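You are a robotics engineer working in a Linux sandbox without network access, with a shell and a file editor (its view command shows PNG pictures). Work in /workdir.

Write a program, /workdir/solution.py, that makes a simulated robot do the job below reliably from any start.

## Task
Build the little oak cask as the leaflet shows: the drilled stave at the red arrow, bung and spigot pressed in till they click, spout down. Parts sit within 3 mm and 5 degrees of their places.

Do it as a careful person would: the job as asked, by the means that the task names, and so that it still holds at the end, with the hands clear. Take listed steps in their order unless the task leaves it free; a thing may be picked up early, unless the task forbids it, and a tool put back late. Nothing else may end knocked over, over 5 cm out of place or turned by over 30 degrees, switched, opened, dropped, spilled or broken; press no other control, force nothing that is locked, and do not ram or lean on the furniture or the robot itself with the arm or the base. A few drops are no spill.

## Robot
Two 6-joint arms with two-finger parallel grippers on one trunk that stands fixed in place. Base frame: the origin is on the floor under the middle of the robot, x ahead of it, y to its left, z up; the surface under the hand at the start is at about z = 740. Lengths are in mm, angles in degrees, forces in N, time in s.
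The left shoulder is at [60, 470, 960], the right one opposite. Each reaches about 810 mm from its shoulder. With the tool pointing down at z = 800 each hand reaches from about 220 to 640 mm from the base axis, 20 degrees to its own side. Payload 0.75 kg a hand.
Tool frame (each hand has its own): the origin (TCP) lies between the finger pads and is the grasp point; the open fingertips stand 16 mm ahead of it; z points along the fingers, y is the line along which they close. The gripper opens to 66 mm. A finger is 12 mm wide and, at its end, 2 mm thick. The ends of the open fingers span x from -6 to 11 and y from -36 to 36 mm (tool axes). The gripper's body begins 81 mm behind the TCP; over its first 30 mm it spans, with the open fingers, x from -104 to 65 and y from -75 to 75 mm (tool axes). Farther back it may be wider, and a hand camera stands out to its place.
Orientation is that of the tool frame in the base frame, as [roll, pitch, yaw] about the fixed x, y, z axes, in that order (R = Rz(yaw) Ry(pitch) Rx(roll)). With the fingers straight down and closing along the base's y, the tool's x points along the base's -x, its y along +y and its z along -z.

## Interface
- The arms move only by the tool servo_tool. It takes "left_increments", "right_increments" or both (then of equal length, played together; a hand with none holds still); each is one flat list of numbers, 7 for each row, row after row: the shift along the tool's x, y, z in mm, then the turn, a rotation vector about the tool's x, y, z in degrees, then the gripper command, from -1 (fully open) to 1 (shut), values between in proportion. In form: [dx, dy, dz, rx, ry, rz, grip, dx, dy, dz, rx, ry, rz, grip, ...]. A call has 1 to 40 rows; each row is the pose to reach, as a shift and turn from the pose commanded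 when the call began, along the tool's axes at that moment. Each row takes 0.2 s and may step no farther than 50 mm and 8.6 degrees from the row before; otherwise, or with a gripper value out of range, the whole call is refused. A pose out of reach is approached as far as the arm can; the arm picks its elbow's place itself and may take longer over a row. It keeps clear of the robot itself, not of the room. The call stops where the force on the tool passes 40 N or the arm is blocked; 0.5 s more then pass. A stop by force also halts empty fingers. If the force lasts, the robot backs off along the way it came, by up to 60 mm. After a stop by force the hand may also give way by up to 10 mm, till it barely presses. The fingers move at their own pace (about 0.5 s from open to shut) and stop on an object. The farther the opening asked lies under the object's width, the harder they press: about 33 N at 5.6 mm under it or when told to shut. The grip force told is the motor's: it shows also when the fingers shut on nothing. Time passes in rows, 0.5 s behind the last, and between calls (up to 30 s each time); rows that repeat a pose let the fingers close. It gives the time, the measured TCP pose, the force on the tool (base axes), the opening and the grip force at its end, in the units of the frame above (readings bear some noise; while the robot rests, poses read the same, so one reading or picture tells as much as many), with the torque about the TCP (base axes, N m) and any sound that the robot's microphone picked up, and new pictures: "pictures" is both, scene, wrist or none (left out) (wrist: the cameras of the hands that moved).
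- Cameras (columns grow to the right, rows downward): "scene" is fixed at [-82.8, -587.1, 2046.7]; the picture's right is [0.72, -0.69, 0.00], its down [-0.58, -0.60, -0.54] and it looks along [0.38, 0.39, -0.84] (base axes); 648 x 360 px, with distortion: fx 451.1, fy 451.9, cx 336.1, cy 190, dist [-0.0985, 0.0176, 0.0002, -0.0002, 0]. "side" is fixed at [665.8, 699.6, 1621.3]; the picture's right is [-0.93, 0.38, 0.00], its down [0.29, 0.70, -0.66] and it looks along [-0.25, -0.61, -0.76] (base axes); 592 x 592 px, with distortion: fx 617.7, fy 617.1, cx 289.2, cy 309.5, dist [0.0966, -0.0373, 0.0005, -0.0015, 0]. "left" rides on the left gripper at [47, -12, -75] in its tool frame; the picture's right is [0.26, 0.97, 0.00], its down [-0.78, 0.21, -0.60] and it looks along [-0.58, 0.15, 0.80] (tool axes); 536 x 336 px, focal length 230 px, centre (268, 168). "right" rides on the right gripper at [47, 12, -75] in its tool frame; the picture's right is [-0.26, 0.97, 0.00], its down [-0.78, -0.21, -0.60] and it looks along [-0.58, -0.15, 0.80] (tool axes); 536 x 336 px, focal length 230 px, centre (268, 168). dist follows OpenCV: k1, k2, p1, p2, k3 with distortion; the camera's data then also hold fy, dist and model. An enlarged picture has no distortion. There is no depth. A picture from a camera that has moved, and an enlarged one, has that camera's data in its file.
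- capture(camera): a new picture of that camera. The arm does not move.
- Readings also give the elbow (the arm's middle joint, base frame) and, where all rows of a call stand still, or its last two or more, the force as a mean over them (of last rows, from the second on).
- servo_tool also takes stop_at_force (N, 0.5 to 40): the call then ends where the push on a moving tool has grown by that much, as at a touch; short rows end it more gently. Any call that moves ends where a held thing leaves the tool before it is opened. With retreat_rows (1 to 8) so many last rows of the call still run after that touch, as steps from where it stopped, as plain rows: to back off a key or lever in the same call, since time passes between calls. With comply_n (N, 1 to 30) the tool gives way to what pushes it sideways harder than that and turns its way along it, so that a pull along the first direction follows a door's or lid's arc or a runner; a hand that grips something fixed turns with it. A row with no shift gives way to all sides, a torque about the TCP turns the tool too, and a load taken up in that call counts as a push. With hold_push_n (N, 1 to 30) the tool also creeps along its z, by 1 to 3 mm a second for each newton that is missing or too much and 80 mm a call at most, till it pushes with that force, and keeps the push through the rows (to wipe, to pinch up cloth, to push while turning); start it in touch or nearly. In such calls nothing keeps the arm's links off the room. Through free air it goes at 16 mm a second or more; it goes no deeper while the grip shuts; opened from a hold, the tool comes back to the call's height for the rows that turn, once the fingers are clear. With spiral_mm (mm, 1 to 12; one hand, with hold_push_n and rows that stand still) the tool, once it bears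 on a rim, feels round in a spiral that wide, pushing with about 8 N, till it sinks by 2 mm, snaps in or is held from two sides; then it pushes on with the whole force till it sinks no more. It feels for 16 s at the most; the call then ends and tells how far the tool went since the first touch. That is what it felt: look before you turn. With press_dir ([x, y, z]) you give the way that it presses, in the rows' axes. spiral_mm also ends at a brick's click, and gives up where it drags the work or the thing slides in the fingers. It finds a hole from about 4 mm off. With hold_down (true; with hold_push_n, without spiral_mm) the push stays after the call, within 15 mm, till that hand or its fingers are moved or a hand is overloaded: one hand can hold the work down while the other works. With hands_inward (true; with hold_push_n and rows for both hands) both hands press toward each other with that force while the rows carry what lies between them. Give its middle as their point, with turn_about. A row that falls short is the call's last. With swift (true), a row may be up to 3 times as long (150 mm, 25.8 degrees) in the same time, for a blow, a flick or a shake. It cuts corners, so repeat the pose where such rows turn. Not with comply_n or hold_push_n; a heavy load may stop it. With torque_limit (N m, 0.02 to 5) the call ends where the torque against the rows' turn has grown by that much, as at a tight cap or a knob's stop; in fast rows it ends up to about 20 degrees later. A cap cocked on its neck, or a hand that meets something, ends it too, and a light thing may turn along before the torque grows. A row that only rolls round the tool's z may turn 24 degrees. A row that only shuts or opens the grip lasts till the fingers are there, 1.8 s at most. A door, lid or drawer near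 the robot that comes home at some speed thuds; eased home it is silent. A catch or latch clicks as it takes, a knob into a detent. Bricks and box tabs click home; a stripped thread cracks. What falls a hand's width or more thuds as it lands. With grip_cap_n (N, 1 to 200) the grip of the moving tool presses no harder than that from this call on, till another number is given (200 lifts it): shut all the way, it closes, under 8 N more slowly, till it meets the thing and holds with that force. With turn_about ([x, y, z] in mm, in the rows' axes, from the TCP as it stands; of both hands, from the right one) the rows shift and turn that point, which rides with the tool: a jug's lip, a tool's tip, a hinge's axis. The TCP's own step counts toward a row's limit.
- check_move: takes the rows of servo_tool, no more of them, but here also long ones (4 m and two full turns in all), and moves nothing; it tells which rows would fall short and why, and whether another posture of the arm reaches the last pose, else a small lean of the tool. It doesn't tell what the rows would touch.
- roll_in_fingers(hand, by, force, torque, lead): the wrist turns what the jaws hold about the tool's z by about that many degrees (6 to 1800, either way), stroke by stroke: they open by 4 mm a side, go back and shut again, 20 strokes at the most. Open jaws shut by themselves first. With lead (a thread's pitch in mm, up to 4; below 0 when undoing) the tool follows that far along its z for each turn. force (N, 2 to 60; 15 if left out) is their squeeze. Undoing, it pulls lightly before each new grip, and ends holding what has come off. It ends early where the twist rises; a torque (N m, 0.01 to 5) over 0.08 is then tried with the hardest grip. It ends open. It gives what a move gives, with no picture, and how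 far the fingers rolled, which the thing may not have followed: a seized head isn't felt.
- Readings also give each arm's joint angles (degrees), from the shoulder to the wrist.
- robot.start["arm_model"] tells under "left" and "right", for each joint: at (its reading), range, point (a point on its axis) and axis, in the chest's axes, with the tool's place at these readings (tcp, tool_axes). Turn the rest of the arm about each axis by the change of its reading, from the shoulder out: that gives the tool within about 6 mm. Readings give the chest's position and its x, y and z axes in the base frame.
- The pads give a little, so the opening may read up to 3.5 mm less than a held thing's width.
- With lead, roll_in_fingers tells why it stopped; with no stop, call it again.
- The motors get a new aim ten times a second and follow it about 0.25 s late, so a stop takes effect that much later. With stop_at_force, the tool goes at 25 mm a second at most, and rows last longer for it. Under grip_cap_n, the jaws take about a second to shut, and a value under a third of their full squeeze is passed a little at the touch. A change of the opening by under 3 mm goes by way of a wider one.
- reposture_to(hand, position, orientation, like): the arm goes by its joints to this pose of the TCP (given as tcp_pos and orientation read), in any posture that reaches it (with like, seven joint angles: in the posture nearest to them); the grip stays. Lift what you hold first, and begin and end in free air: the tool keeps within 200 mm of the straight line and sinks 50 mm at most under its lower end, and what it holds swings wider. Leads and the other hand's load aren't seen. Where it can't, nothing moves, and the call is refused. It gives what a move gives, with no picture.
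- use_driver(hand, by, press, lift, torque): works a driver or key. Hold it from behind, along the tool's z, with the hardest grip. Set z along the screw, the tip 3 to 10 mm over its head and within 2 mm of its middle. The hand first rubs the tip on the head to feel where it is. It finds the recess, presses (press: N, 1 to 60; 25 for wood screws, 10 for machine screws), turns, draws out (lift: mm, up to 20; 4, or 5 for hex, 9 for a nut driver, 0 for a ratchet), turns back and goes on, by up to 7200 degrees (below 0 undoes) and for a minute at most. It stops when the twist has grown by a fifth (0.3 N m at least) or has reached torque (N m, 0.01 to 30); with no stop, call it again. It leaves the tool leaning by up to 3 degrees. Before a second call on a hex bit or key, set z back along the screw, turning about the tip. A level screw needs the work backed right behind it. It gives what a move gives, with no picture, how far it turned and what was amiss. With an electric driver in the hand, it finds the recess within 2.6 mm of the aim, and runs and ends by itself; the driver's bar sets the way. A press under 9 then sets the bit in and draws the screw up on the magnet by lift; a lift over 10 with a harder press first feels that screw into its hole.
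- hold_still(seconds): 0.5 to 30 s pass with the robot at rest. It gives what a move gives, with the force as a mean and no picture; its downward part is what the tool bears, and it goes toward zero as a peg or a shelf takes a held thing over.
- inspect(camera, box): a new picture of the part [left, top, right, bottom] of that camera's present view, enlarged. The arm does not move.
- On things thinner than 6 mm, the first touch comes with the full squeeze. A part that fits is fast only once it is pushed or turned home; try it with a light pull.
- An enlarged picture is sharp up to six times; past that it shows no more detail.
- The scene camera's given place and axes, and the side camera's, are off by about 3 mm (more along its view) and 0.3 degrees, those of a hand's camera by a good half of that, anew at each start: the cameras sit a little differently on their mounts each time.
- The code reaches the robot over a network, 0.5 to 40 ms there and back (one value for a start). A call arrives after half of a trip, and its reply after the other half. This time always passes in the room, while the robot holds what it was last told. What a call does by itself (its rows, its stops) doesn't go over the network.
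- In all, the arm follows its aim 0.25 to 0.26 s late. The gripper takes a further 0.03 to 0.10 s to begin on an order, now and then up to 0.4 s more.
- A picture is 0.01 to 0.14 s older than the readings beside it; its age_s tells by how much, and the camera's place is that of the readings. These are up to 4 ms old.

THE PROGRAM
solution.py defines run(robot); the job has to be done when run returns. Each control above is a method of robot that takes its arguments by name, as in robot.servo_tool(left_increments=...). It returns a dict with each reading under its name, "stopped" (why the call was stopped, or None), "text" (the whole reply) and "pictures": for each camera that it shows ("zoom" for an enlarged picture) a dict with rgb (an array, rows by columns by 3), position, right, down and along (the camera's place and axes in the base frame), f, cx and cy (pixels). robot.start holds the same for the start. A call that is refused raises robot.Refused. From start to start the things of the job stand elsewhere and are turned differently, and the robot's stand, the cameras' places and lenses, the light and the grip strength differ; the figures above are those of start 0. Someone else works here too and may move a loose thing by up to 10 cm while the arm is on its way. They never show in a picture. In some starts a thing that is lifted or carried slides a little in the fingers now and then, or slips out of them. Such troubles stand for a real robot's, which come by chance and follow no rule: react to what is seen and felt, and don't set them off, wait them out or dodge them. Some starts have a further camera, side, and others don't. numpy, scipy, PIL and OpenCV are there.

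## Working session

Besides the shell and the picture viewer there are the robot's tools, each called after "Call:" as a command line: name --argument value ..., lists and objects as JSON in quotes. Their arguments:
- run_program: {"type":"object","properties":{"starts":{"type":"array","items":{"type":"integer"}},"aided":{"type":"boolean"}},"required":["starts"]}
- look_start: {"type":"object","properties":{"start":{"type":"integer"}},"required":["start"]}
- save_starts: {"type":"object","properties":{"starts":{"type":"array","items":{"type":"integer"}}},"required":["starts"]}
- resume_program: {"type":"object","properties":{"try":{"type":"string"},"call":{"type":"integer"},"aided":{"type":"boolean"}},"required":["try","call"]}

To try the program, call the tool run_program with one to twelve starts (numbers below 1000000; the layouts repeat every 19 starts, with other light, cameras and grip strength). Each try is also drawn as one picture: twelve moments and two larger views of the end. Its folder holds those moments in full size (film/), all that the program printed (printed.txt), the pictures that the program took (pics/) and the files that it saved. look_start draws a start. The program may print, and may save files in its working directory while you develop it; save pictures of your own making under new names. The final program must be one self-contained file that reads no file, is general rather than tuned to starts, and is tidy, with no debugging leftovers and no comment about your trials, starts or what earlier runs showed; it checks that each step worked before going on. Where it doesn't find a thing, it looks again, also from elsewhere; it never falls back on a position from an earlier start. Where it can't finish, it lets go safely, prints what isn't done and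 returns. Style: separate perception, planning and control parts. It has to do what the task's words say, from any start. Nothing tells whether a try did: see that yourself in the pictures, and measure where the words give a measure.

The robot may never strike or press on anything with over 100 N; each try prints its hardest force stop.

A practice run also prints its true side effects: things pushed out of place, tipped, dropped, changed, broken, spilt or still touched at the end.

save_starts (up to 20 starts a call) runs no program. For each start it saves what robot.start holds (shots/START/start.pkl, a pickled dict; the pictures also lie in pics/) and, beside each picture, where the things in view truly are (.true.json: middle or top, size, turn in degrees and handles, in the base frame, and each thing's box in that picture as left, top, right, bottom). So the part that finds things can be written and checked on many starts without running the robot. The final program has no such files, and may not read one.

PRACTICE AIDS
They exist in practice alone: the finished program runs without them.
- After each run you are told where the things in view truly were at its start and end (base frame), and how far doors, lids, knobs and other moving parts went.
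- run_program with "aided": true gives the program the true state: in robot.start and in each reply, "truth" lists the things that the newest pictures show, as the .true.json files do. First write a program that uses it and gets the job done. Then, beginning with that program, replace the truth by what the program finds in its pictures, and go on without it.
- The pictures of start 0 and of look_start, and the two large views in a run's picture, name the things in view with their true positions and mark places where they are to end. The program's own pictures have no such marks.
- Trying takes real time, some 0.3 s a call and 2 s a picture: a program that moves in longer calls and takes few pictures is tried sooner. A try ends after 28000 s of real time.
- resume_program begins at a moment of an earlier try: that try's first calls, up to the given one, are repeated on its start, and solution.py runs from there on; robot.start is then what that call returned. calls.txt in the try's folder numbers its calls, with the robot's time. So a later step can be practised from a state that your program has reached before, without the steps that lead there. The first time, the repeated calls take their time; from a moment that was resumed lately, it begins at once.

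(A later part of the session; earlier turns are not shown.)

Call:
run_program --starts '[53,52,45,47,24,27,31,37,29,30]'

```text
start 53: the program ran to its end; ended at 2506 s after 1190 calls; force stops 0; side effects: none; picture: runs/023_start53/film.png
truly, at the start (base frame, mm): tap stave middle [497.0, 220.0, 836.0], turned -90.0 degrees; oak stave middle [547.0, 237.0, 758.0], turned 10.0 degrees; oak stave middle [605.0, 434.0, 756.0], turned -89.0 degrees; oak stave middle [653.0, 431.0, 775.0], turned -11.0 degrees; oak stave middle [602.0, 274.0, 836.0], turned -90.0 degrees; oak stave middle [674.0, 257.0, 756.0], turned 170.0 degrees; oak stave middle [602.0, 166.0, 836.0], turned -90.0 degrees; oak stave middle [584.0, 434.0, 772.0], turned -39.0 degrees; oak stave middle [449.0, 320.0, 756.0], turned 179.0 degrees; oak stave middle [599.0, 337.0, 776.0], turned -94.0 degrees; iron hoop middle [661.0, -283.0, 760.0], turned -7.0 degrees; steel hoop middle [451.0, -150.0, 758.0], turned -90.0 degrees; brass hoop middle [451.0, -350.0, 758.0], turned 73.0 degrees; charred stick middle [408.0, 273.0, 813.0], turned -90.0 degrees; cask lid middle [601.0, -145.0, 766.0], turned -90.0 degrees; cork bung middle [408.0, 217.0, 771.0], turned -90.0 degrees
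truly, at the end (base frame, mm): tap stave middle [539.0, 53.0, 858.0], turned -91.0 degrees; oak stave middle [578.0, 103.0, 858.0], turned -163.0 degrees; oak stave middle [575.0, 2.0, 858.0], turned -20.0 degrees; oak stave middle [611.0, 102.0, 858.0], turned 161.0 degrees; oak stave middle [637.0, 82.0, 858.0], turned 125.0 degrees; oak stave middle [549.0, 22.0, 858.0], turned -55.0 degrees; oak stave middle [647.0, 51.0, 858.0], turned 90.0 degrees; oak stave middle [608.0, 1.0, 858.0], turned 15.0 degrees; oak stave middle [551.0, 84.0, 858.0], turned -129.0 degrees; oak stave middle [635.0, 20.0, 858.0], turned 52.0 degrees; iron hoop middle [594.0, 52.0, 818.0], turned -5.0 degrees; steel hoop middle [594.0, 52.0, 872.0], turned -38.0 degrees; brass hoop middle [593.0, 50.0, 922.0], turned 156.0 degrees; charred stick middle [592.0, 52.0, 835.0], turned -115.0 degrees; cask lid middle [593.0, 52.0, 948.0], turned -114.0 degrees; cork bung middle [593.0, 52.0, 964.0], turned -117.0 degrees
seated 14 cpu 559

start 52: the program ran to its end; ended at 2623 s after 1124 calls; force stops 0; side effects: none; picture: runs/023_start52/film.png
truly, at the start (base frame, mm): tap stave middle [505.0, 179.0, 838.0], turned -90.0 degrees; oak stave middle [475.0, 125.0, 784.0], turned -38.0 degrees; oak stave middle [555.0, 306.0, 756.0], turned -174.0 degrees; oak stave middle [689.0, 404.0, 749.0], turned 41.0 degrees; oak stave middle [673.0, 196.0, 756.0], turned -167.0 degrees; oak stave middle [537.0, 147.0, 756.0], turned -179.0 degrees; oak stave middle [602.0, 116.0, 836.0], turned -90.0 degrees; oak stave middle [440.0, 433.0, 755.0], turned 12.0 degrees; oak stave middle [526.0, 270.0, 773.0], turned 83.0 degrees; oak stave middle [497.0, 224.0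, 836.0], turned -90.0 degrees; iron hoop middle [640.0, -408.0, 758.0], turned -68.0 degrees; steel hoop middle [391.0, -139.0, 758.0], turned -71.0 degrees; brass hoop middle [424.0, -371.0, 758.0], turned -30.0 degrees; charred stick middle [408.0, 223.0, 813.0], turned -90.0 degrees; cask lid middle [567.0, -182.0, 766.0], turned -103.0 degrees; cork bung middle [374.0, 130.0, 763.0], turned -65.0 degrees
truly, at the end (base frame, mm): tap stave middle [514.0, -20.0, 858.0], turned -90.0 degrees; oak stave middle [612.0, -51.0, 858.0], turned 54.0 degrees; oak stave middle [585.0, -71.0, 858.0], turned 18.0 degrees; oak stave middle [568.0, -26.0, 869.0], turned 0.0 degrees; oak stave middle [551.0, -71.0, 858.0], turned -18.0 degrees; oak stave middle [525.0, 11.0, 858.0], turned -126.0 degrees; oak stave middle [622.0, -20.0, 858.0], turned 90.0 degrees; oak stave middle [551.0, 30.0, 858.0], turned -162.0 degrees; oak stave middle [585.0, 31.0, 858.0], turned 162.0 degrees; oak stave middle [612.0, 11.0, 858.0], turned 126.0 degrees; iron hoop middle [641.0, -408.0, 758.0], turned -68.0 degrees; steel hoop middle [391.0, -139.0, 758.0], turned -71.0 degrees; brass hoop middle [424.0, -371.0, 758.0], turned -30.0 degrees; charred stick middle [568.0, -11.0, 835.0], turned -90.0 degrees; cask lid middle [567.0, -182.0, 766.0], turned -103.0 degrees; cork bung middle [374.0, 130.0, 763.0], turned -65.0 degrees
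seated 10 cpu 723

start 45: the program ran to its end; ended at 1968 s after 902 calls; force stops 0; side effects: none; picture: runs/023_start45/film.png
truly, at the start (base frame, mm): tap stave middle [447.0, 120.0, 836.0], turned -90.0 degrees; oak stave middle [386.0, 65.0, 763.0], turned 153.0 degrees; oak stave middle [697.0, 307.0, 748.0], turned 112.0 degrees; oak stave middle [701.0, 288.0, 762.0], turned -9.0 degrees; oak stave middle [552.0, 174.0, 836.0], turned -90.0 degrees; oak stave middle [611.0, 113.0, 756.0], turned -165.0 degrees; oak stave middle [569.0, 96.0, 776.0], turned -55.0 degrees; oak stave middle [397.0, 267.0, 756.0], turned -169.0 degrees; oak stave middle [447.0, 228.0, 836.0], turned -90.0 degrees; oak stave middle [544.0, 275.0, 776.0], turned -32.0 degrees; iron hoop middle [624.0, -394.0, 760.0], turned -100.0 degrees; steel hoop middle [343.0, -217.0, 758.0], turned -109.0 degrees; brass hoop middle [372.0, -466.0, 758.0], turned -69.0 degrees; charred stick middle [358.0, 173.0, 813.0], turned -90.0 degrees; cask lid middle [551.0, -245.0, 766.0], turned -90.0 degrees; cork bung middle [297.0, 91.0, 754.0], turned 29.0 degrees
truly, at the end (base frame, mm): tap stave middle [465.0, -70.0, 858.0], turned -89.0 degrees; oak stave middle [535.0, -121.0, 858.0], turned 18.0 degrees; oak stave middle [475.0, -38.0, 858.0], turned -126.0 degrees; oak stave middle [501.0, -121.0, 858.0], turned -18.0 degrees; oak stave middle [571.0, -70.0, 858.0], turned 90.0 degrees; oak stave middle [658.0, 5.0, 746.0], turned -175.0 degrees; oak stave middle [562.0, -101.0, 858.0], turned 54.0 degrees; oak stave middle [502.0, -19.0, 858.0], turned -162.0 degrees; oak stave middle [561.0, -39.0, 858.0], turned 126.0 degrees; oak stave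 middle [534.0, -19.0, 858.0], turned 162.0 degrees; iron hoop middle [624.0, -394.0, 760.0], turned -100.0 degrees; steel hoop middle [343.0, -217.0, 758.0], turned -109.0 degrees; brass hoop middle [372.0, -466.0, 758.0], turned -69.0 degrees; charred stick middle [518.0, -70.0, 835.0], turned -73.0 degrees; cask lid middle [551.0, -245.0, 766.0], turned -90.0 degrees; cork bung middle [297.0, 91.0, 754.0], turned 29.0 degrees
seated 10 cpu 590

start 47: the program ran to its end; ended at 2633 s after 1174 calls; force stops 0; side effects: none; picture: runs/023_start47/film.png
truly, at the start (base frame, mm): tap stave middle [397.0, 120.0, 836.0], turned -90.0 degrees; oak stave middle [471.0, 142.0, 773.0], turned 134.0 degrees; oak stave middle [379.0, 369.0, 763.0], turned 132.0 degrees; oak stave middle [558.0, 228.0, 756.0], turned -173.0 degrees; oak stave middle [654.0, 133.0, 772.0], turned -105.0 degrees; oak stave middle [502.0, 120.0, 836.0], turned -90.0 degrees; oak stave middle [652.0, 41.0, 769.0], turned -50.0 degrees; oak stave middle [367.0, 379.0, 746.0], turned -88.0 degrees; oak stave middle [365.0, 276.0, 774.0], turned 108.0 degrees; oak stave middle [397.0, 174.0, 836.0], turned -90.0 degrees; iron hoop middle [548.0, -440.0, 759.0], turned 82.0 degrees; steel hoop middle [323.0, -265.0, 758.0], turned -86.0 degrees; brass hoop middle [340.0, -488.0, 757.0], turned -142.0 degrees; charred stick middle [308.0, 173.0, 813.0], turned -90.0 degrees; cask lid middle [522.0, -253.0, 766.0], turned 138.0 degrees; cork bung middle [308.0, 117.0, 771.0], turned -90.0 degrees
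truly, at the end (base frame, mm): tap stave middle [431.0, -83.0, 858.0], turned -89.0 degrees; oak stave middle [500.0, -30.0, 858.0], turned 163.0 degrees; oak stave middle [467.0, -31.0, 858.0], turned -160.0 degrees; oak stave middle [470.0, -132.0, 858.0], turned -16.0 degrees; oak stave middle [503.0, -132.0, 858.0], turned 21.0 degrees; oak stave middle [539.0, -80.0, 858.0], turned 91.0 degrees; oak stave middle [443.0, -114.0, 858.0], turned -53.0 degrees; oak stave middle [441.0, -51.0, 858.0], turned -124.0 degrees; oak stave middle [529.0, -111.0, 858.0], turned 56.0 degrees; oak stave middle [527.0, -49.0, 858.0], turned 126.0 degrees; iron hoop middle [485.0, -82.0, 818.0], turned -110.0 degrees; steel hoop middle [484.0, -81.0, 872.0], turned -96.0 degrees; brass hoop middle [485.0, -81.0, 922.0], turned 132.0 degrees; charred stick middle [486.0, -81.0, 835.0], turned -24.0 degrees; cask lid middle [483.0, -81.0, 948.0], turned 137.0 degrees; cork bung middle [483.0, -81.0, 964.0], turned -94.0 degrees
seated 13 cpu 624

start 24: the program ran to its end; ended at 2326 s after 1086 calls; force stops 0; side effects: none; picture: runs/023_start24/film.png
truly, at the start (base frame, mm): tap stave middle [447.0, 220.0, 836.0], turned -90.0 degrees; oak stave middle [447.0, 166.0, 836.0], turned -90.0 degrees; oak stave middle [604.0, 406.0, 764.0], turned 88.0 degrees; oak stave middle [683.0, 333.0, 751.0], turned 104.0 degrees; oak stave middle [594.0, 280.0, 771.0], turned 103.0 degrees; oak stave middle [552.0, 220.0, 836.0], turned -90.0 degrees; oak stave middle [643.0, 194.0, 752.0], turned 20.0 degrees; oak stave middle [381.0, 519.0, 754.0], turned 102.0 degrees; oak stave middle [387.0, 428.0, 760.0], turned 6.0 degrees; oak stave middle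 [466.0, 318.0, 774.0], turned 106.0 degrees; iron hoop middle [579.0, -381.0, 758.0], turned 48.0 degrees; steel hoop middle [401.0, -150.0, 758.0], turned -90.0 degrees; brass hoop middle [353.0, -326.0, 758.0], turned -70.0 degrees; charred stick middle [358.0, 273.0, 813.0], turned -90.0 degrees; cask lid middle [565.0, -165.0, 766.0], turned -138.0 degrees; cork bung middle [358.0, 217.0, 771.0], turned -90.0 degrees
truly, at the end (base frame, mm): tap stave middle [488.0, 48.0, 858.0], turned -91.0 degrees; oak stave middle [595.0, 45.0, 858.0], turned 90.0 degrees; oak stave middle [558.0, -5.0, 858.0], turned 17.0 degrees; oak stave middle [499.0, 16.0, 858.0], turned -55.0 degrees; oak stave middle [559.0, 97.0, 858.0], turned 160.0 degrees; oak stave middle [586.0, 77.0, 858.0], turned 125.0 degrees; oak stave middle [499.0, 78.0, 858.0], turned -127.0 degrees; oak stave middle [526.0, 97.0, 858.0], turned -163.0 degrees; oak stave middle [525.0, -4.0, 858.0], turned -20.0 degrees; oak stave middle [585.0, 14.0, 858.0], turned 55.0 degrees; iron hoop middle [542.0, 47.0, 818.0], turned 67.0 degrees; steel hoop middle [541.0, 46.0, 872.0], turned 15.0 degrees; brass hoop middle [541.0, 46.0, 922.0], turned 100.0 degrees; charred stick middle [542.0, 47.0, 835.0], turned -33.0 degrees; cask lid middle [541.0, 45.0, 948.0], turned -166.0 degrees; cork bung middle [541.0, 45.0, 964.0], turned 156.0 degrees
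seated 15 cpu 506

start 27: the program ran to its end; ended at 2108 s after 1021 calls; force stops 0; side effects: none; picture: runs/023_start27/film.png
truly, at the start (base frame, mm): tap stave middle [447.0, 220.0, 836.0], turned -90.0 degrees; oak stave middle [449.0, 162.0, 837.0], turned -88.0 degrees; oak stave middle [510.0, 371.0, 756.0], turned -4.0 degrees; oak stave middle [552.0, 328.0, 836.0], turned -90.0 degrees; oak stave middle [749.0, 303.0, 746.0], turned 119.0 degrees; oak stave middle [448.0, 193.0, 785.0], turned 93.0 degrees; oak stave middle [702.0, 165.0, 780.0], turned -90.0 degrees; oak stave middle [506.0, 552.0, 746.0], turned 171.0 degrees; oak stave middle [447.0, 328.0, 836.0], turned -90.0 degrees; oak stave middle [571.0, 284.0, 776.0], turned -99.0 degrees; iron hoop middle [559.0, -394.0, 758.0], turned 119.0 degrees; steel hoop middle [347.0, -144.0, 758.0], turned 82.0 degrees; brass hoop middle [360.0, -310.0, 758.0], turned -136.0 degrees; charred stick middle [358.0, 273.0, 813.0], turned -90.0 degrees; cask lid middle [530.0, -202.0, 766.0], turned -31.0 degrees; cork bung middle [403.0, 221.0, 764.0], turned -177.0 degrees
truly, at the end (base frame, mm): tap stave middle [485.0, 43.0, 858.0], turned -90.0 degrees; oak stave middle [592.0, 40.0, 858.0], turned 89.0 degrees; oak stave middle [521.0, -9.0, 858.0], turned -20.0 degrees; oak stave middle [581.0, 9.0, 858.0], turned 54.0 degrees; oak stave middle [495.0, 11.0, 858.0], turned -55.0 degrees; oak stave middle [554.0, -10.0, 858.0], turned 16.0 degrees; oak stave middle [556.0, 92.0, 858.0], turned 161.0 degrees; oak stave middle [496.0, 74.0, 858.0], turned -127.0 degrees; oak stave middle [582.0, 72.0, 858.0], turned 124.0 degrees; oak stave middle [523.0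, 93.0, 858.0], turned -163.0 degrees; iron hoop middle [538.0, 42.0, 818.0], turned 53.0 degrees; steel hoop middle [538.0, 41.0, 872.0], turned -58.0 degrees; brass hoop middle [538.0, 41.0, 922.0], turned 137.0 degrees; charred stick middle [538.0, 41.0, 835.0], turned -30.0 degrees; cask lid middle [539.0, 41.0, 948.0], turned -95.0 degrees; cork bung middle [539.0, 41.0, 963.0], turned -4.0 degrees
seated 17 cpu 458

start 31: the program ran to its end; ended at 2378 s after 1087 calls; force stops 0; side effects: none; picture: runs/023_start31/film.png
truly, at the start (base frame, mm): tap stave middle [454.0, 220.0, 837.0], turned -90.0 degrees; oak stave middle [430.0, 185.0, 828.0], turned -69.0 degrees; oak stave middle [511.0, 394.0, 756.0], turned 163.0 degrees; oak stave middle [674.0, 366.0, 755.0], turned -64.0 degrees; oak stave middle [668.0, 308.0, 755.0], turned -68.0 degrees; oak stave middle [552.0, 220.0, 836.0], turned -90.0 degrees; oak stave middle [697.0, 215.0, 757.0], turned -37.0 degrees; oak stave middle [513.0, 414.0, 773.0], turned -115.0 degrees; oak stave middle [447.0, 328.0, 836.0], turned -90.0 degrees; oak stave middle [447.0, 274.0, 836.0], turned -90.0 degrees; iron hoop middle [602.0, -379.0, 757.0], turned -24.0 degrees; steel hoop middle [372.0, -170.0, 758.0], turned 78.0 degrees; brass hoop middle [350.0, -365.0, 756.0], turned -144.0 degrees; charred stick middle [358.0, 273.0, 813.0], turned -90.0 degrees; cask lid middle [535.0, -137.0, 766.0], turned 175.0 degrees; cork bung middle [358.0, 217.0, 771.0], turned -90.0 degrees
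truly, at the end (base frame, mm): tap stave middle [454.0, 220.0, 837.0], turned -90.0 degrees; oak stave middle [430.0, 185.0, 828.0], turned -69.0 degrees; oak stave middle [511.0, 394.0, 756.0], turned 163.0 degrees; oak stave middle [674.0, 367.0, 755.0], turned -64.0 degrees; oak stave middle [668.0, 308.0, 755.0], turned -68.0 degrees; oak stave middle [552.0, 220.0, 836.0], turned -90.0 degrees; oak stave middle [697.0, 215.0, 757.0], turned -37.0 degrees; oak stave middle [513.0, 414.0, 773.0], turned -115.0 degrees; oak stave middle [447.0, 328.0, 836.0], turned -90.0 degrees; oak stave middle [447.0, 274.0, 836.0], turned -90.0 degrees; iron hoop middle [602.0, -379.0, 757.0], turned -24.0 degrees; steel hoop middle [372.0, -170.0, 758.0], turned 78.0 degrees; brass hoop middle [350.0, -365.0, 756.0], turned -144.0 degrees; charred stick middle [519.0, 31.0, 835.0], turned -159.0 degrees; cask lid middle [535.0, -137.0, 766.0], turned 175.0 degrees; cork bung middle [358.0, 217.0, 771.0], turned -90.0 degrees
seated 1 cpu 487

start 37: the program ran to its end; ended at 2255 s after 1012 calls; force stops 0; side effects: none; picture: runs/023_start37/film.png
truly, at the start (base frame, mm): tap stave middle [447.0, 170.0, 836.0], turned -90.0 degrees; oak stave middle [447.0, 116.0, 836.0], turned -90.0 degrees; oak stave middle [597.0, 283.0, 766.0], turned 104.0 degrees; oak stave middle [707.0, 282.0, 749.0], turned -54.0 degrees; oak stave middle [500.0, 279.0, 758.0], turned 8.0 degrees; oak stave middle [680.0, 156.0, 795.0], turned 84.0 degrees; oak stave middle [598.0, 104.0, 765.0], turned -81.0 degrees; oak stave middle [463.0, 409.0, 746.0], turned -90.0 degrees; oak stave middle [447.0, 278.0, 836.0], turned -90.0 degrees; oak stave middle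 [447.0, 224.0, 836.0], turned -90.0 degrees; iron hoop middle [540.0, -413.0, 760.0], turned 91.0 degrees; steel hoop middle [380.0, -208.0, 758.0], turned -3.0 degrees; brass hoop middle [401.0, -350.0, 758.0], turned -90.0 degrees; charred stick middle [358.0, 223.0, 813.0], turned -90.0 degrees; cask lid middle [571.0, -236.0, 766.0], turned -74.0 degrees; cork bung middle [401.0, 153.0, 763.0], turned -121.0 degrees
truly, at the end (base frame, mm): tap stave middle [490.0, -2.0, 858.0], turned -90.0 degrees; oak stave middle [587.0, -35.0, 858.0], turned 54.0 degrees; oak stave middle [560.0, -54.0, 858.0], turned 17.0 degrees; oak stave middle [502.0, 28.0, 858.0], turned -126.0 degrees; oak stave middle [527.0, -54.0, 858.0], turned -20.0 degrees; oak stave middle [562.0, 47.0, 858.0], turned 160.0 degrees; oak stave middle [529.0, 48.0, 858.0], turned -163.0 degrees; oak stave middle [501.0, -34.0, 858.0], turned -55.0 degrees; oak stave middle [588.0, 27.0, 858.0], turned 125.0 degrees; oak stave middle [598.0, -4.0, 858.0], turned 90.0 degrees; iron hoop middle [544.0, -3.0, 818.0], turned 101.0 degrees; steel hoop middle [543.0, -4.0, 872.0], turned -4.0 degrees; brass hoop middle [544.0, -4.0, 922.0], turned -62.0 degrees; charred stick middle [545.0, -3.0, 835.0], turned -115.0 degrees; cask lid middle [545.0, -3.0, 948.0], turned -72.0 degrees; cork bung middle [545.0, -3.0, 964.0], turned 126.0 degrees
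seated 17 cpu 793

start 29: the program ran to its end; ended at 1693 s after 836 calls; force stops 0; side effects: none; picture: runs/023_start29/film.png
truly, at the start (base frame, mm): tap stave middle [397.0, 170.0, 836.0], turned -90.0 degrees; oak stave middle [354.0, 110.0, 756.0], turned -176.0 degrees; oak stave middle [653.0, 273.0, 751.0], turned 27.0 degrees; oak stave middle [389.0, 417.0, 751.0], turned 114.0 degrees; oak stave middle [602.0, 207.0, 769.0], turned -143.0 degrees; oak stave middle [607.0, 194.0, 756.0], turned -71.0 degrees; oak stave middle [489.0, 80.0, 777.0], turned -116.0 degrees; oak stave middle [502.0, 404.0, 756.0], turned -75.0 degrees; oak stave middle [397.0, 278.0, 836.0], turned -90.0 degrees; oak stave middle [397.0, 224.0, 836.0], turned -90.0 degrees; iron hoop middle [547.0, -379.0, 760.0], turned 165.0 degrees; steel hoop middle [318.0, -195.0, 758.0], turned 92.0 degrees; brass hoop middle [380.0, -439.0, 757.0], turned 157.0 degrees; charred stick middle [308.0, 223.0, 813.0], turned -90.0 degrees; cask lid middle [501.0, -195.0, 766.0], turned -90.0 degrees; cork bung middle [308.0, 167.0, 771.0], turned -90.0 degrees
truly, at the end (base frame, mm): tap stave middle [438.0, -7.0, 858.0], turned -91.0 degrees; oak stave middle [448.0, -39.0, 858.0], turned -55.0 degrees; oak stave middle [476.0, 42.0, 858.0], turned -163.0 degrees; oak stave middle [449.0, 23.0, 858.0], turned -127.0 degrees; oak stave middle [509.0, 42.0, 858.0], turned 160.0 degrees; oak stave middle [475.0, -59.0, 858.0], turned -19.0 degrees; oak stave middle [535.0, -40.0, 858.0], turned 54.0 degrees; oak stave middle [508.0, -59.0, 858.0], turned 17.0 degrees; oak stave middle [536.0, 23.0, 858.0], turned 125.0 degrees; oak stave middle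 [545.0, -9.0, 858.0], turned 90.0 degrees; iron hoop middle [492.0, -8.0, 818.0], turned -105.0 degrees; steel hoop middle [491.0, -8.0, 872.0], turned -151.0 degrees; brass hoop middle [492.0, -8.0, 922.0], turned -15.0 degrees; charred stick middle [492.0, -9.0, 835.0], turned -84.0 degrees; cask lid middle [491.0, -9.0, 948.0], turned -116.0 degrees; cork bung middle [491.0, -9.0, 964.0], turned -91.0 degrees
seated 17 cpu 510

start 30: the program ran to its end; ended at 2489 s after 1213 calls; force stops 0; side effects: none; picture: runs/023_start30/film.png
truly, at the start (base frame, mm): tap stave middle [447.0, 220.0, 836.0], turned -90.0 degrees; oak stave middle [381.0, 157.0, 756.0], turned 156.0 degrees; oak stave middle [721.0, 331.0, 755.0], turned -125.0 degrees; oak stave middle [601.0, 314.0, 756.0], turned -2.0 degrees; oak stave middle [558.0, 284.0, 838.0], turned -90.0 degrees; oak stave middle [703.0, 259.0, 748.0], turned 113.0 degrees; oak stave middle [524.0, 211.0, 799.0], turned 155.0 degrees; oak stave middle [426.0, 429.0, 756.0], turned -74.0 degrees; oak stave middle [447.0, 328.0, 836.0], turned -90.0 degrees; oak stave middle [447.0, 274.0, 836.0], turned -90.0 degrees; iron hoop middle [549.0, -385.0, 759.0], turned 149.0 degrees; steel hoop middle [379.0, -139.0, 758.0], turned 96.0 degrees; brass hoop middle [347.0, -376.0, 755.0], turned -40.0 degrees; charred stick middle [358.0, 273.0, 813.0], turned -90.0 degrees; cask lid middle [551.0, -145.0, 766.0], turned -90.0 degrees; cork bung middle [358.0, 217.0, 771.0], turned -90.0 degrees
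truly, at the end (base frame, mm): tap stave middle [491.0, 52.0, 858.0], turned -93.0 degrees; oak stave middle [560.0, -2.0, 858.0], turned 16.0 degrees; oak stave middle [527.0, 0.0, 858.0], turned -20.0 degrees; oak stave middle [501.0, 20.0, 858.0], turned -56.0 degrees; oak stave middle [564.0, 100.0, 858.0], turned 160.0 degrees; oak stave middle [503.0, 83.0, 858.0], turned -130.0 degrees; oak stave middle [588.0, 16.0, 858.0], turned 53.0 degrees; oak stave middle [531.0, 101.0, 858.0], turned -165.0 degrees; oak stave middle [590.0, 79.0, 858.0], turned 124.0 degrees; oak stave middle [599.0, 48.0, 858.0], turned 89.0 degrees; iron hoop middle [545.0, 49.0, 818.0], turned -112.0 degrees; steel hoop middle [545.0, 49.0, 872.0], turned 169.0 degrees; brass hoop middle [545.0, 49.0, 922.0], turned 162.0 degrees; charred stick middle [545.0, 50.0, 835.0], turned -139.0 degrees; cask lid middle [539.0, 32.0, 955.0], turned 177.0 degrees; cork bung middle [540.0, 36.0, 969.0], turned 120.0 degrees
seated 14 cpu 524
```

```bash
cd /workdir; ls runs | tail -15; wc -l src/*.py; for s in 27 37 29 53 47 24; do echo "=== $s"; grep -E "PRINT|END|heard|NOT HOME" runs/023_start$s/log.txt | tail -22 | cut -c1-220; done
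```

```text
022_start26
022_start28
022_start32
022_start33
022_start34
023_start24
023_start27
023_start29
023_start30
023_start31
023_start37
023_start45
023_start47
023_start52
023_start53
   296 src/a_geom.py
    75 src/b_arm.py
   138 src/c_kit.py
   222 src/d_vision.py
   217 src/e_world.py
   259 src/f_find.py
   183 src/g1_plan.py
   590 src/g2_grips.py
   256 src/h_control.py
   326 src/i_eyes.py
   309 src/j_skills.py
   240 src/k_job.py
  3111 total
=== 27
 582 1169.5   228  PRINT Setback: the stave has slid in the fingers.
 822 1675.6   372   miss fit steel hoop 4 views 100/0.53/360 [50.1   1.9   1.07] NOT HOME
 826 1687.3   378   miss fit steel hoop 6 views 142/0.51/545 [50.64  2.24  0.44] NOT HOME
 970 1996.2   442   TEXT heard: snap
1005 2064.0   453   TEXT heard: snap
1021 2108.0   458  END 253 MB 4127 s {'capture': (224, 294), 'reposture_to': (2, 2), 'servo_tool': (527, 2670), 'inspect': (268, 427)} 2 2 {'OPENBLAS_NUM_THREADS': '1', 'OMP_NUM_THREADS': '1'}
=== 37
 298  576.4   126  PRINT Setback: the stave has slipped out.
 598 1219.9   285  PRINT Setback: the stave has slipped out.
 620 1270.6   344  PRINT Setback: the stave can be neither gripped nor pushed.
 628 1341.6   394  PRINT Setback: the stave has shifted.
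 634 1355.4   438  PRINT Setback: the stave can be neither gripped nor pushed.
 640 1395.5   483  PRINT Setback: the stave can be neither gripped nor pushed.
 646 1440.0   526  PRINT Setback: the stave can be neither gripped nor pushed.
 654 1516.1   574  PRINT Setback: the stave has shifted.
 667 1564.0   603  PRINT Setback: the stave has slipped out.
 760 1790.3   701   miss fit stave 6 views 185/0.50/746 [1.64 0.77 0.96] NOT HOME
 848 1935.5   734   miss fit steel hoop 4 views 27/0.54/99 [0.99 0.68 4.01] NOT HOME
 957 2143.3   777   TEXT heard: snap
 996 2213.6   789   TEXT heard: snap
1012 2254.8   793  END 298 MB 4524 s {'capture': (223, 303), 'reposture_to': (5, 4), 'servo_tool': (508, 2585), 'inspect': (276, 440)} 2 2 {'OPENBLAS_NUM_THREADS': '1', 'OMP_NUM_THREADS': '1'}
=== 29
 502 1038.0   274  PRINT Setback: the stave isn't where it was.
 789 1596.1   493   TEXT heard: snap
 820 1652.9   506   TEXT heard: snap
 836 1693.1   510  END 239 MB 3580 s {'capture': (170, 234), 'reposture_to': (2, 2), 'servo_tool': (407, 2104), 'inspect': (257, 433)} 2 2 {'OPENBLAS_NUM_THREADS': '1', 'OMP_NUM_THREADS': '1'}
=== 53
 946 1898.6   440   TEXT heard: snap
 961 1934.9   446   miss fit iron hoop 1 views 19/0.45/98 [54.69  1.81  3.04] NOT HOME
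 961 1934.9   447   miss fit steel hoop 1 views 23/0.52/94 [-6.67  1.35  3.25] NOT HOME
 961 1934.9   447   miss fit lid 1 views 5/0.28/186 [8.19 1.01 0.68] NOT HOME
 965 1934.9   450   miss fit iron hoop 1 views 19/0.45/98 [55.14  1.98  3.33] NOT HOME
 969 1948.9   453   miss fit iron hoop 1 views 19/0.45/98 [55.14  1.98  3.33] NOT HOME
 985 1979.4   459   miss fit iron hoop 1 views 6/0.39/54 [51.02  3.54  2.1 ] NOT HOME
 989 1990.1   463   miss fit iron hoop 2 views -1/0.26/114 [49.25  3.78  4.76] NOT HOME
 989 1990.1   463  PRINT Setback: the iron hoop isn't where it was.
1019 2083.3   482  PRINT Setback: no iron hoop is to be seen.
1035 2123.6   489  PRINT Setback: no iron hoop is to be seen.
1050 2154.7   496  PRINT Setback: no iron hoop is to be seen.
1067 2194.7   503  PRINT Setback: no iron hoop is to be seen.
1082 2230.3   510  PRINT Setback: no iron hoop is to be seen.
1099 2281.1   518  PRINT Setback: no iron hoop is to be seen.
1114 2322.1   523  PRINT Setback: no iron hoop is to be seen.
1129 2358.5   531  PRINT Setback: no iron hoop is to be seen.
1144 2393.8   537  PRINT Setback: no iron hoop is to be seen.
1160 2431.0   545  PRINT Setback: no iron hoop is to be seen.
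1175 2467.2   552  PRINT Setback: no iron hoop is to be seen.
1190 2506.3   559  PRINT Setback: no iron hoop is to be seen.
1190 2506.3   559  END 269 MB 4673 s {'capture': (303, 395), 'reposture_to': (2, 2), 'servo_tool': (588, 2944), 'inspect': (297, 496)} 2 2 {'OPENBLAS_NUM_THREADS': '1', 'OMP_NUM_THREADS': '1'}
=== 47
 903 1915.0   491  PRINT Setback: the spigot wasn't gripped as planned.
 947 2005.1   518   TEXT heard: snap
 961 2037.4   522   miss fit iron hoop 1 views -4/0.19/57 [106.37   0.15   4.04] NOT HOME
 961 2037.4   523   miss fit steel hoop 1 views 1/0.32/72 [71.96  2.41  9.75] NOT HOME
 961 2037.4   523   miss fit brass hoop 1 views -2/0.26/78 [21.3   2.29  9.6 ] NOT HOME
 961 2037.4   523   miss fit lid 1 views -1/0.27/123 [-1.33  2.64 11.65] NOT HOME
 965 2037.4   525   miss fit iron hoop 1 views 1/0.29/89 [124.77   1.95   8.49] NOT HOME
 969 2054.4   529   miss fit iron hoop 2 views -6/0.21/90 [50.52  3.51  4.08] NOT HOME
 969 2054.4   529  PRINT Setback: the iron hoop isn't where it was.
1001 2171.1   548  PRINT Setback: no iron hoop is to be seen.
1016 2208.9   556  PRINT Setback: no iron hoop is to be seen.
1031 2250.3   562  PRINT Setback: no iron hoop is to be seen.
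1047 2301.4   569  PRINT Setback: no iron hoop is to be seen.
1062 2336.0   575  PRINT Setback: no iron hoop is to be seen.
1079 2379.5   583  PRINT Setback: no iron hoop is to be seen.
1094 2417.9   589  PRINT Setback: no iron hoop is to be seen.
1110 2459.1   595  PRINT Setback: no iron hoop is to be seen.
1125 2489.4   601  PRINT Setback: no iron hoop is to be seen.
1143 2549.7   612  PRINT Setback: no iron hoop is to be seen.
1159 2595.9   618  PRINT Setback: no iron hoop is to be seen.
1174 2633.2   624  PRINT Setback: no iron hoop is to be seen.
1174 2633.2   624  END 266 MB 4767 s {'capture': (289, 376), 'reposture_to': (2, 2), 'servo_tool': (586, 2967), 'inspect': (297, 489)} 2 2 {'OPENBLAS_NUM_THREADS': '1', 'OMP_NUM_THREADS': '1'}
=== 24
 324  654.0   133  PRINT Setback: the stave isn't where it was.
 834 1698.2   394   TEXT heard: snap
 866 1765.4   406   TEXT heard: snap
 880 1791.4   411   miss fit iron hoop 1 views 8/0.40/59 [113.88   0.36   3.04] NOT HOME
 880 1791.4   412   miss fit steel hoop 1 views 6/0.38/49 [7.17 2.09 2.  ] NOT HOME
 880 1791.4   412   miss fit brass hoop 1 views 7/0.58/22 [26.6   0.08  0.66] NOT HOME
 880 1791.4   412   miss fit lid 1 views 22/0.56/74 [1.67 2.47 1.92] NOT HOME
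 888 1808.0   416  PRINT Setback: the iron hoop isn't where it was.
 917 1886.0   432  PRINT Setback: no iron hoop is to be seen.
 932 1929.6   440  PRINT Setback: no iron hoop is to be seen.
 948 1976.8   447  PRINT Setback: no iron hoop is to be seen.
 965 2022.7   452  PRINT Setback: no iron hoop is to be seen.
 980 2057.5   458  PRINT Setback: no iron hoop is to be seen.
 995 2105.9   467  PRINT Setback: no iron hoop is to be seen.
1010 2143.9   474  PRINT Setback: no iron hoop is to be seen.
1025 2178.5   480  PRINT Setback: no iron hoop is to be seen.
1041 2219.5   486  PRINT Setback: no iron hoop is to be seen.
1056 2252.7   494  PRINT Setback: no iron hoop is to be seen.
1071 2285.4   499  PRINT Setback: no iron hoop is to be seen.
1086 2326.1   506  PRINT Setback: no iron hoop is to be seen.
1086 2326.1   506  END 251 MB 4427 s {'capture': (275, 359), 'reposture_to': (2, 2), 'servo_tool': (539, 2816), 'inspect': (270, 461)} 2 2 {'OPENBLAS_NUM_THREADS': '1', 'OMP_NUM_THREADS': '1'}
```

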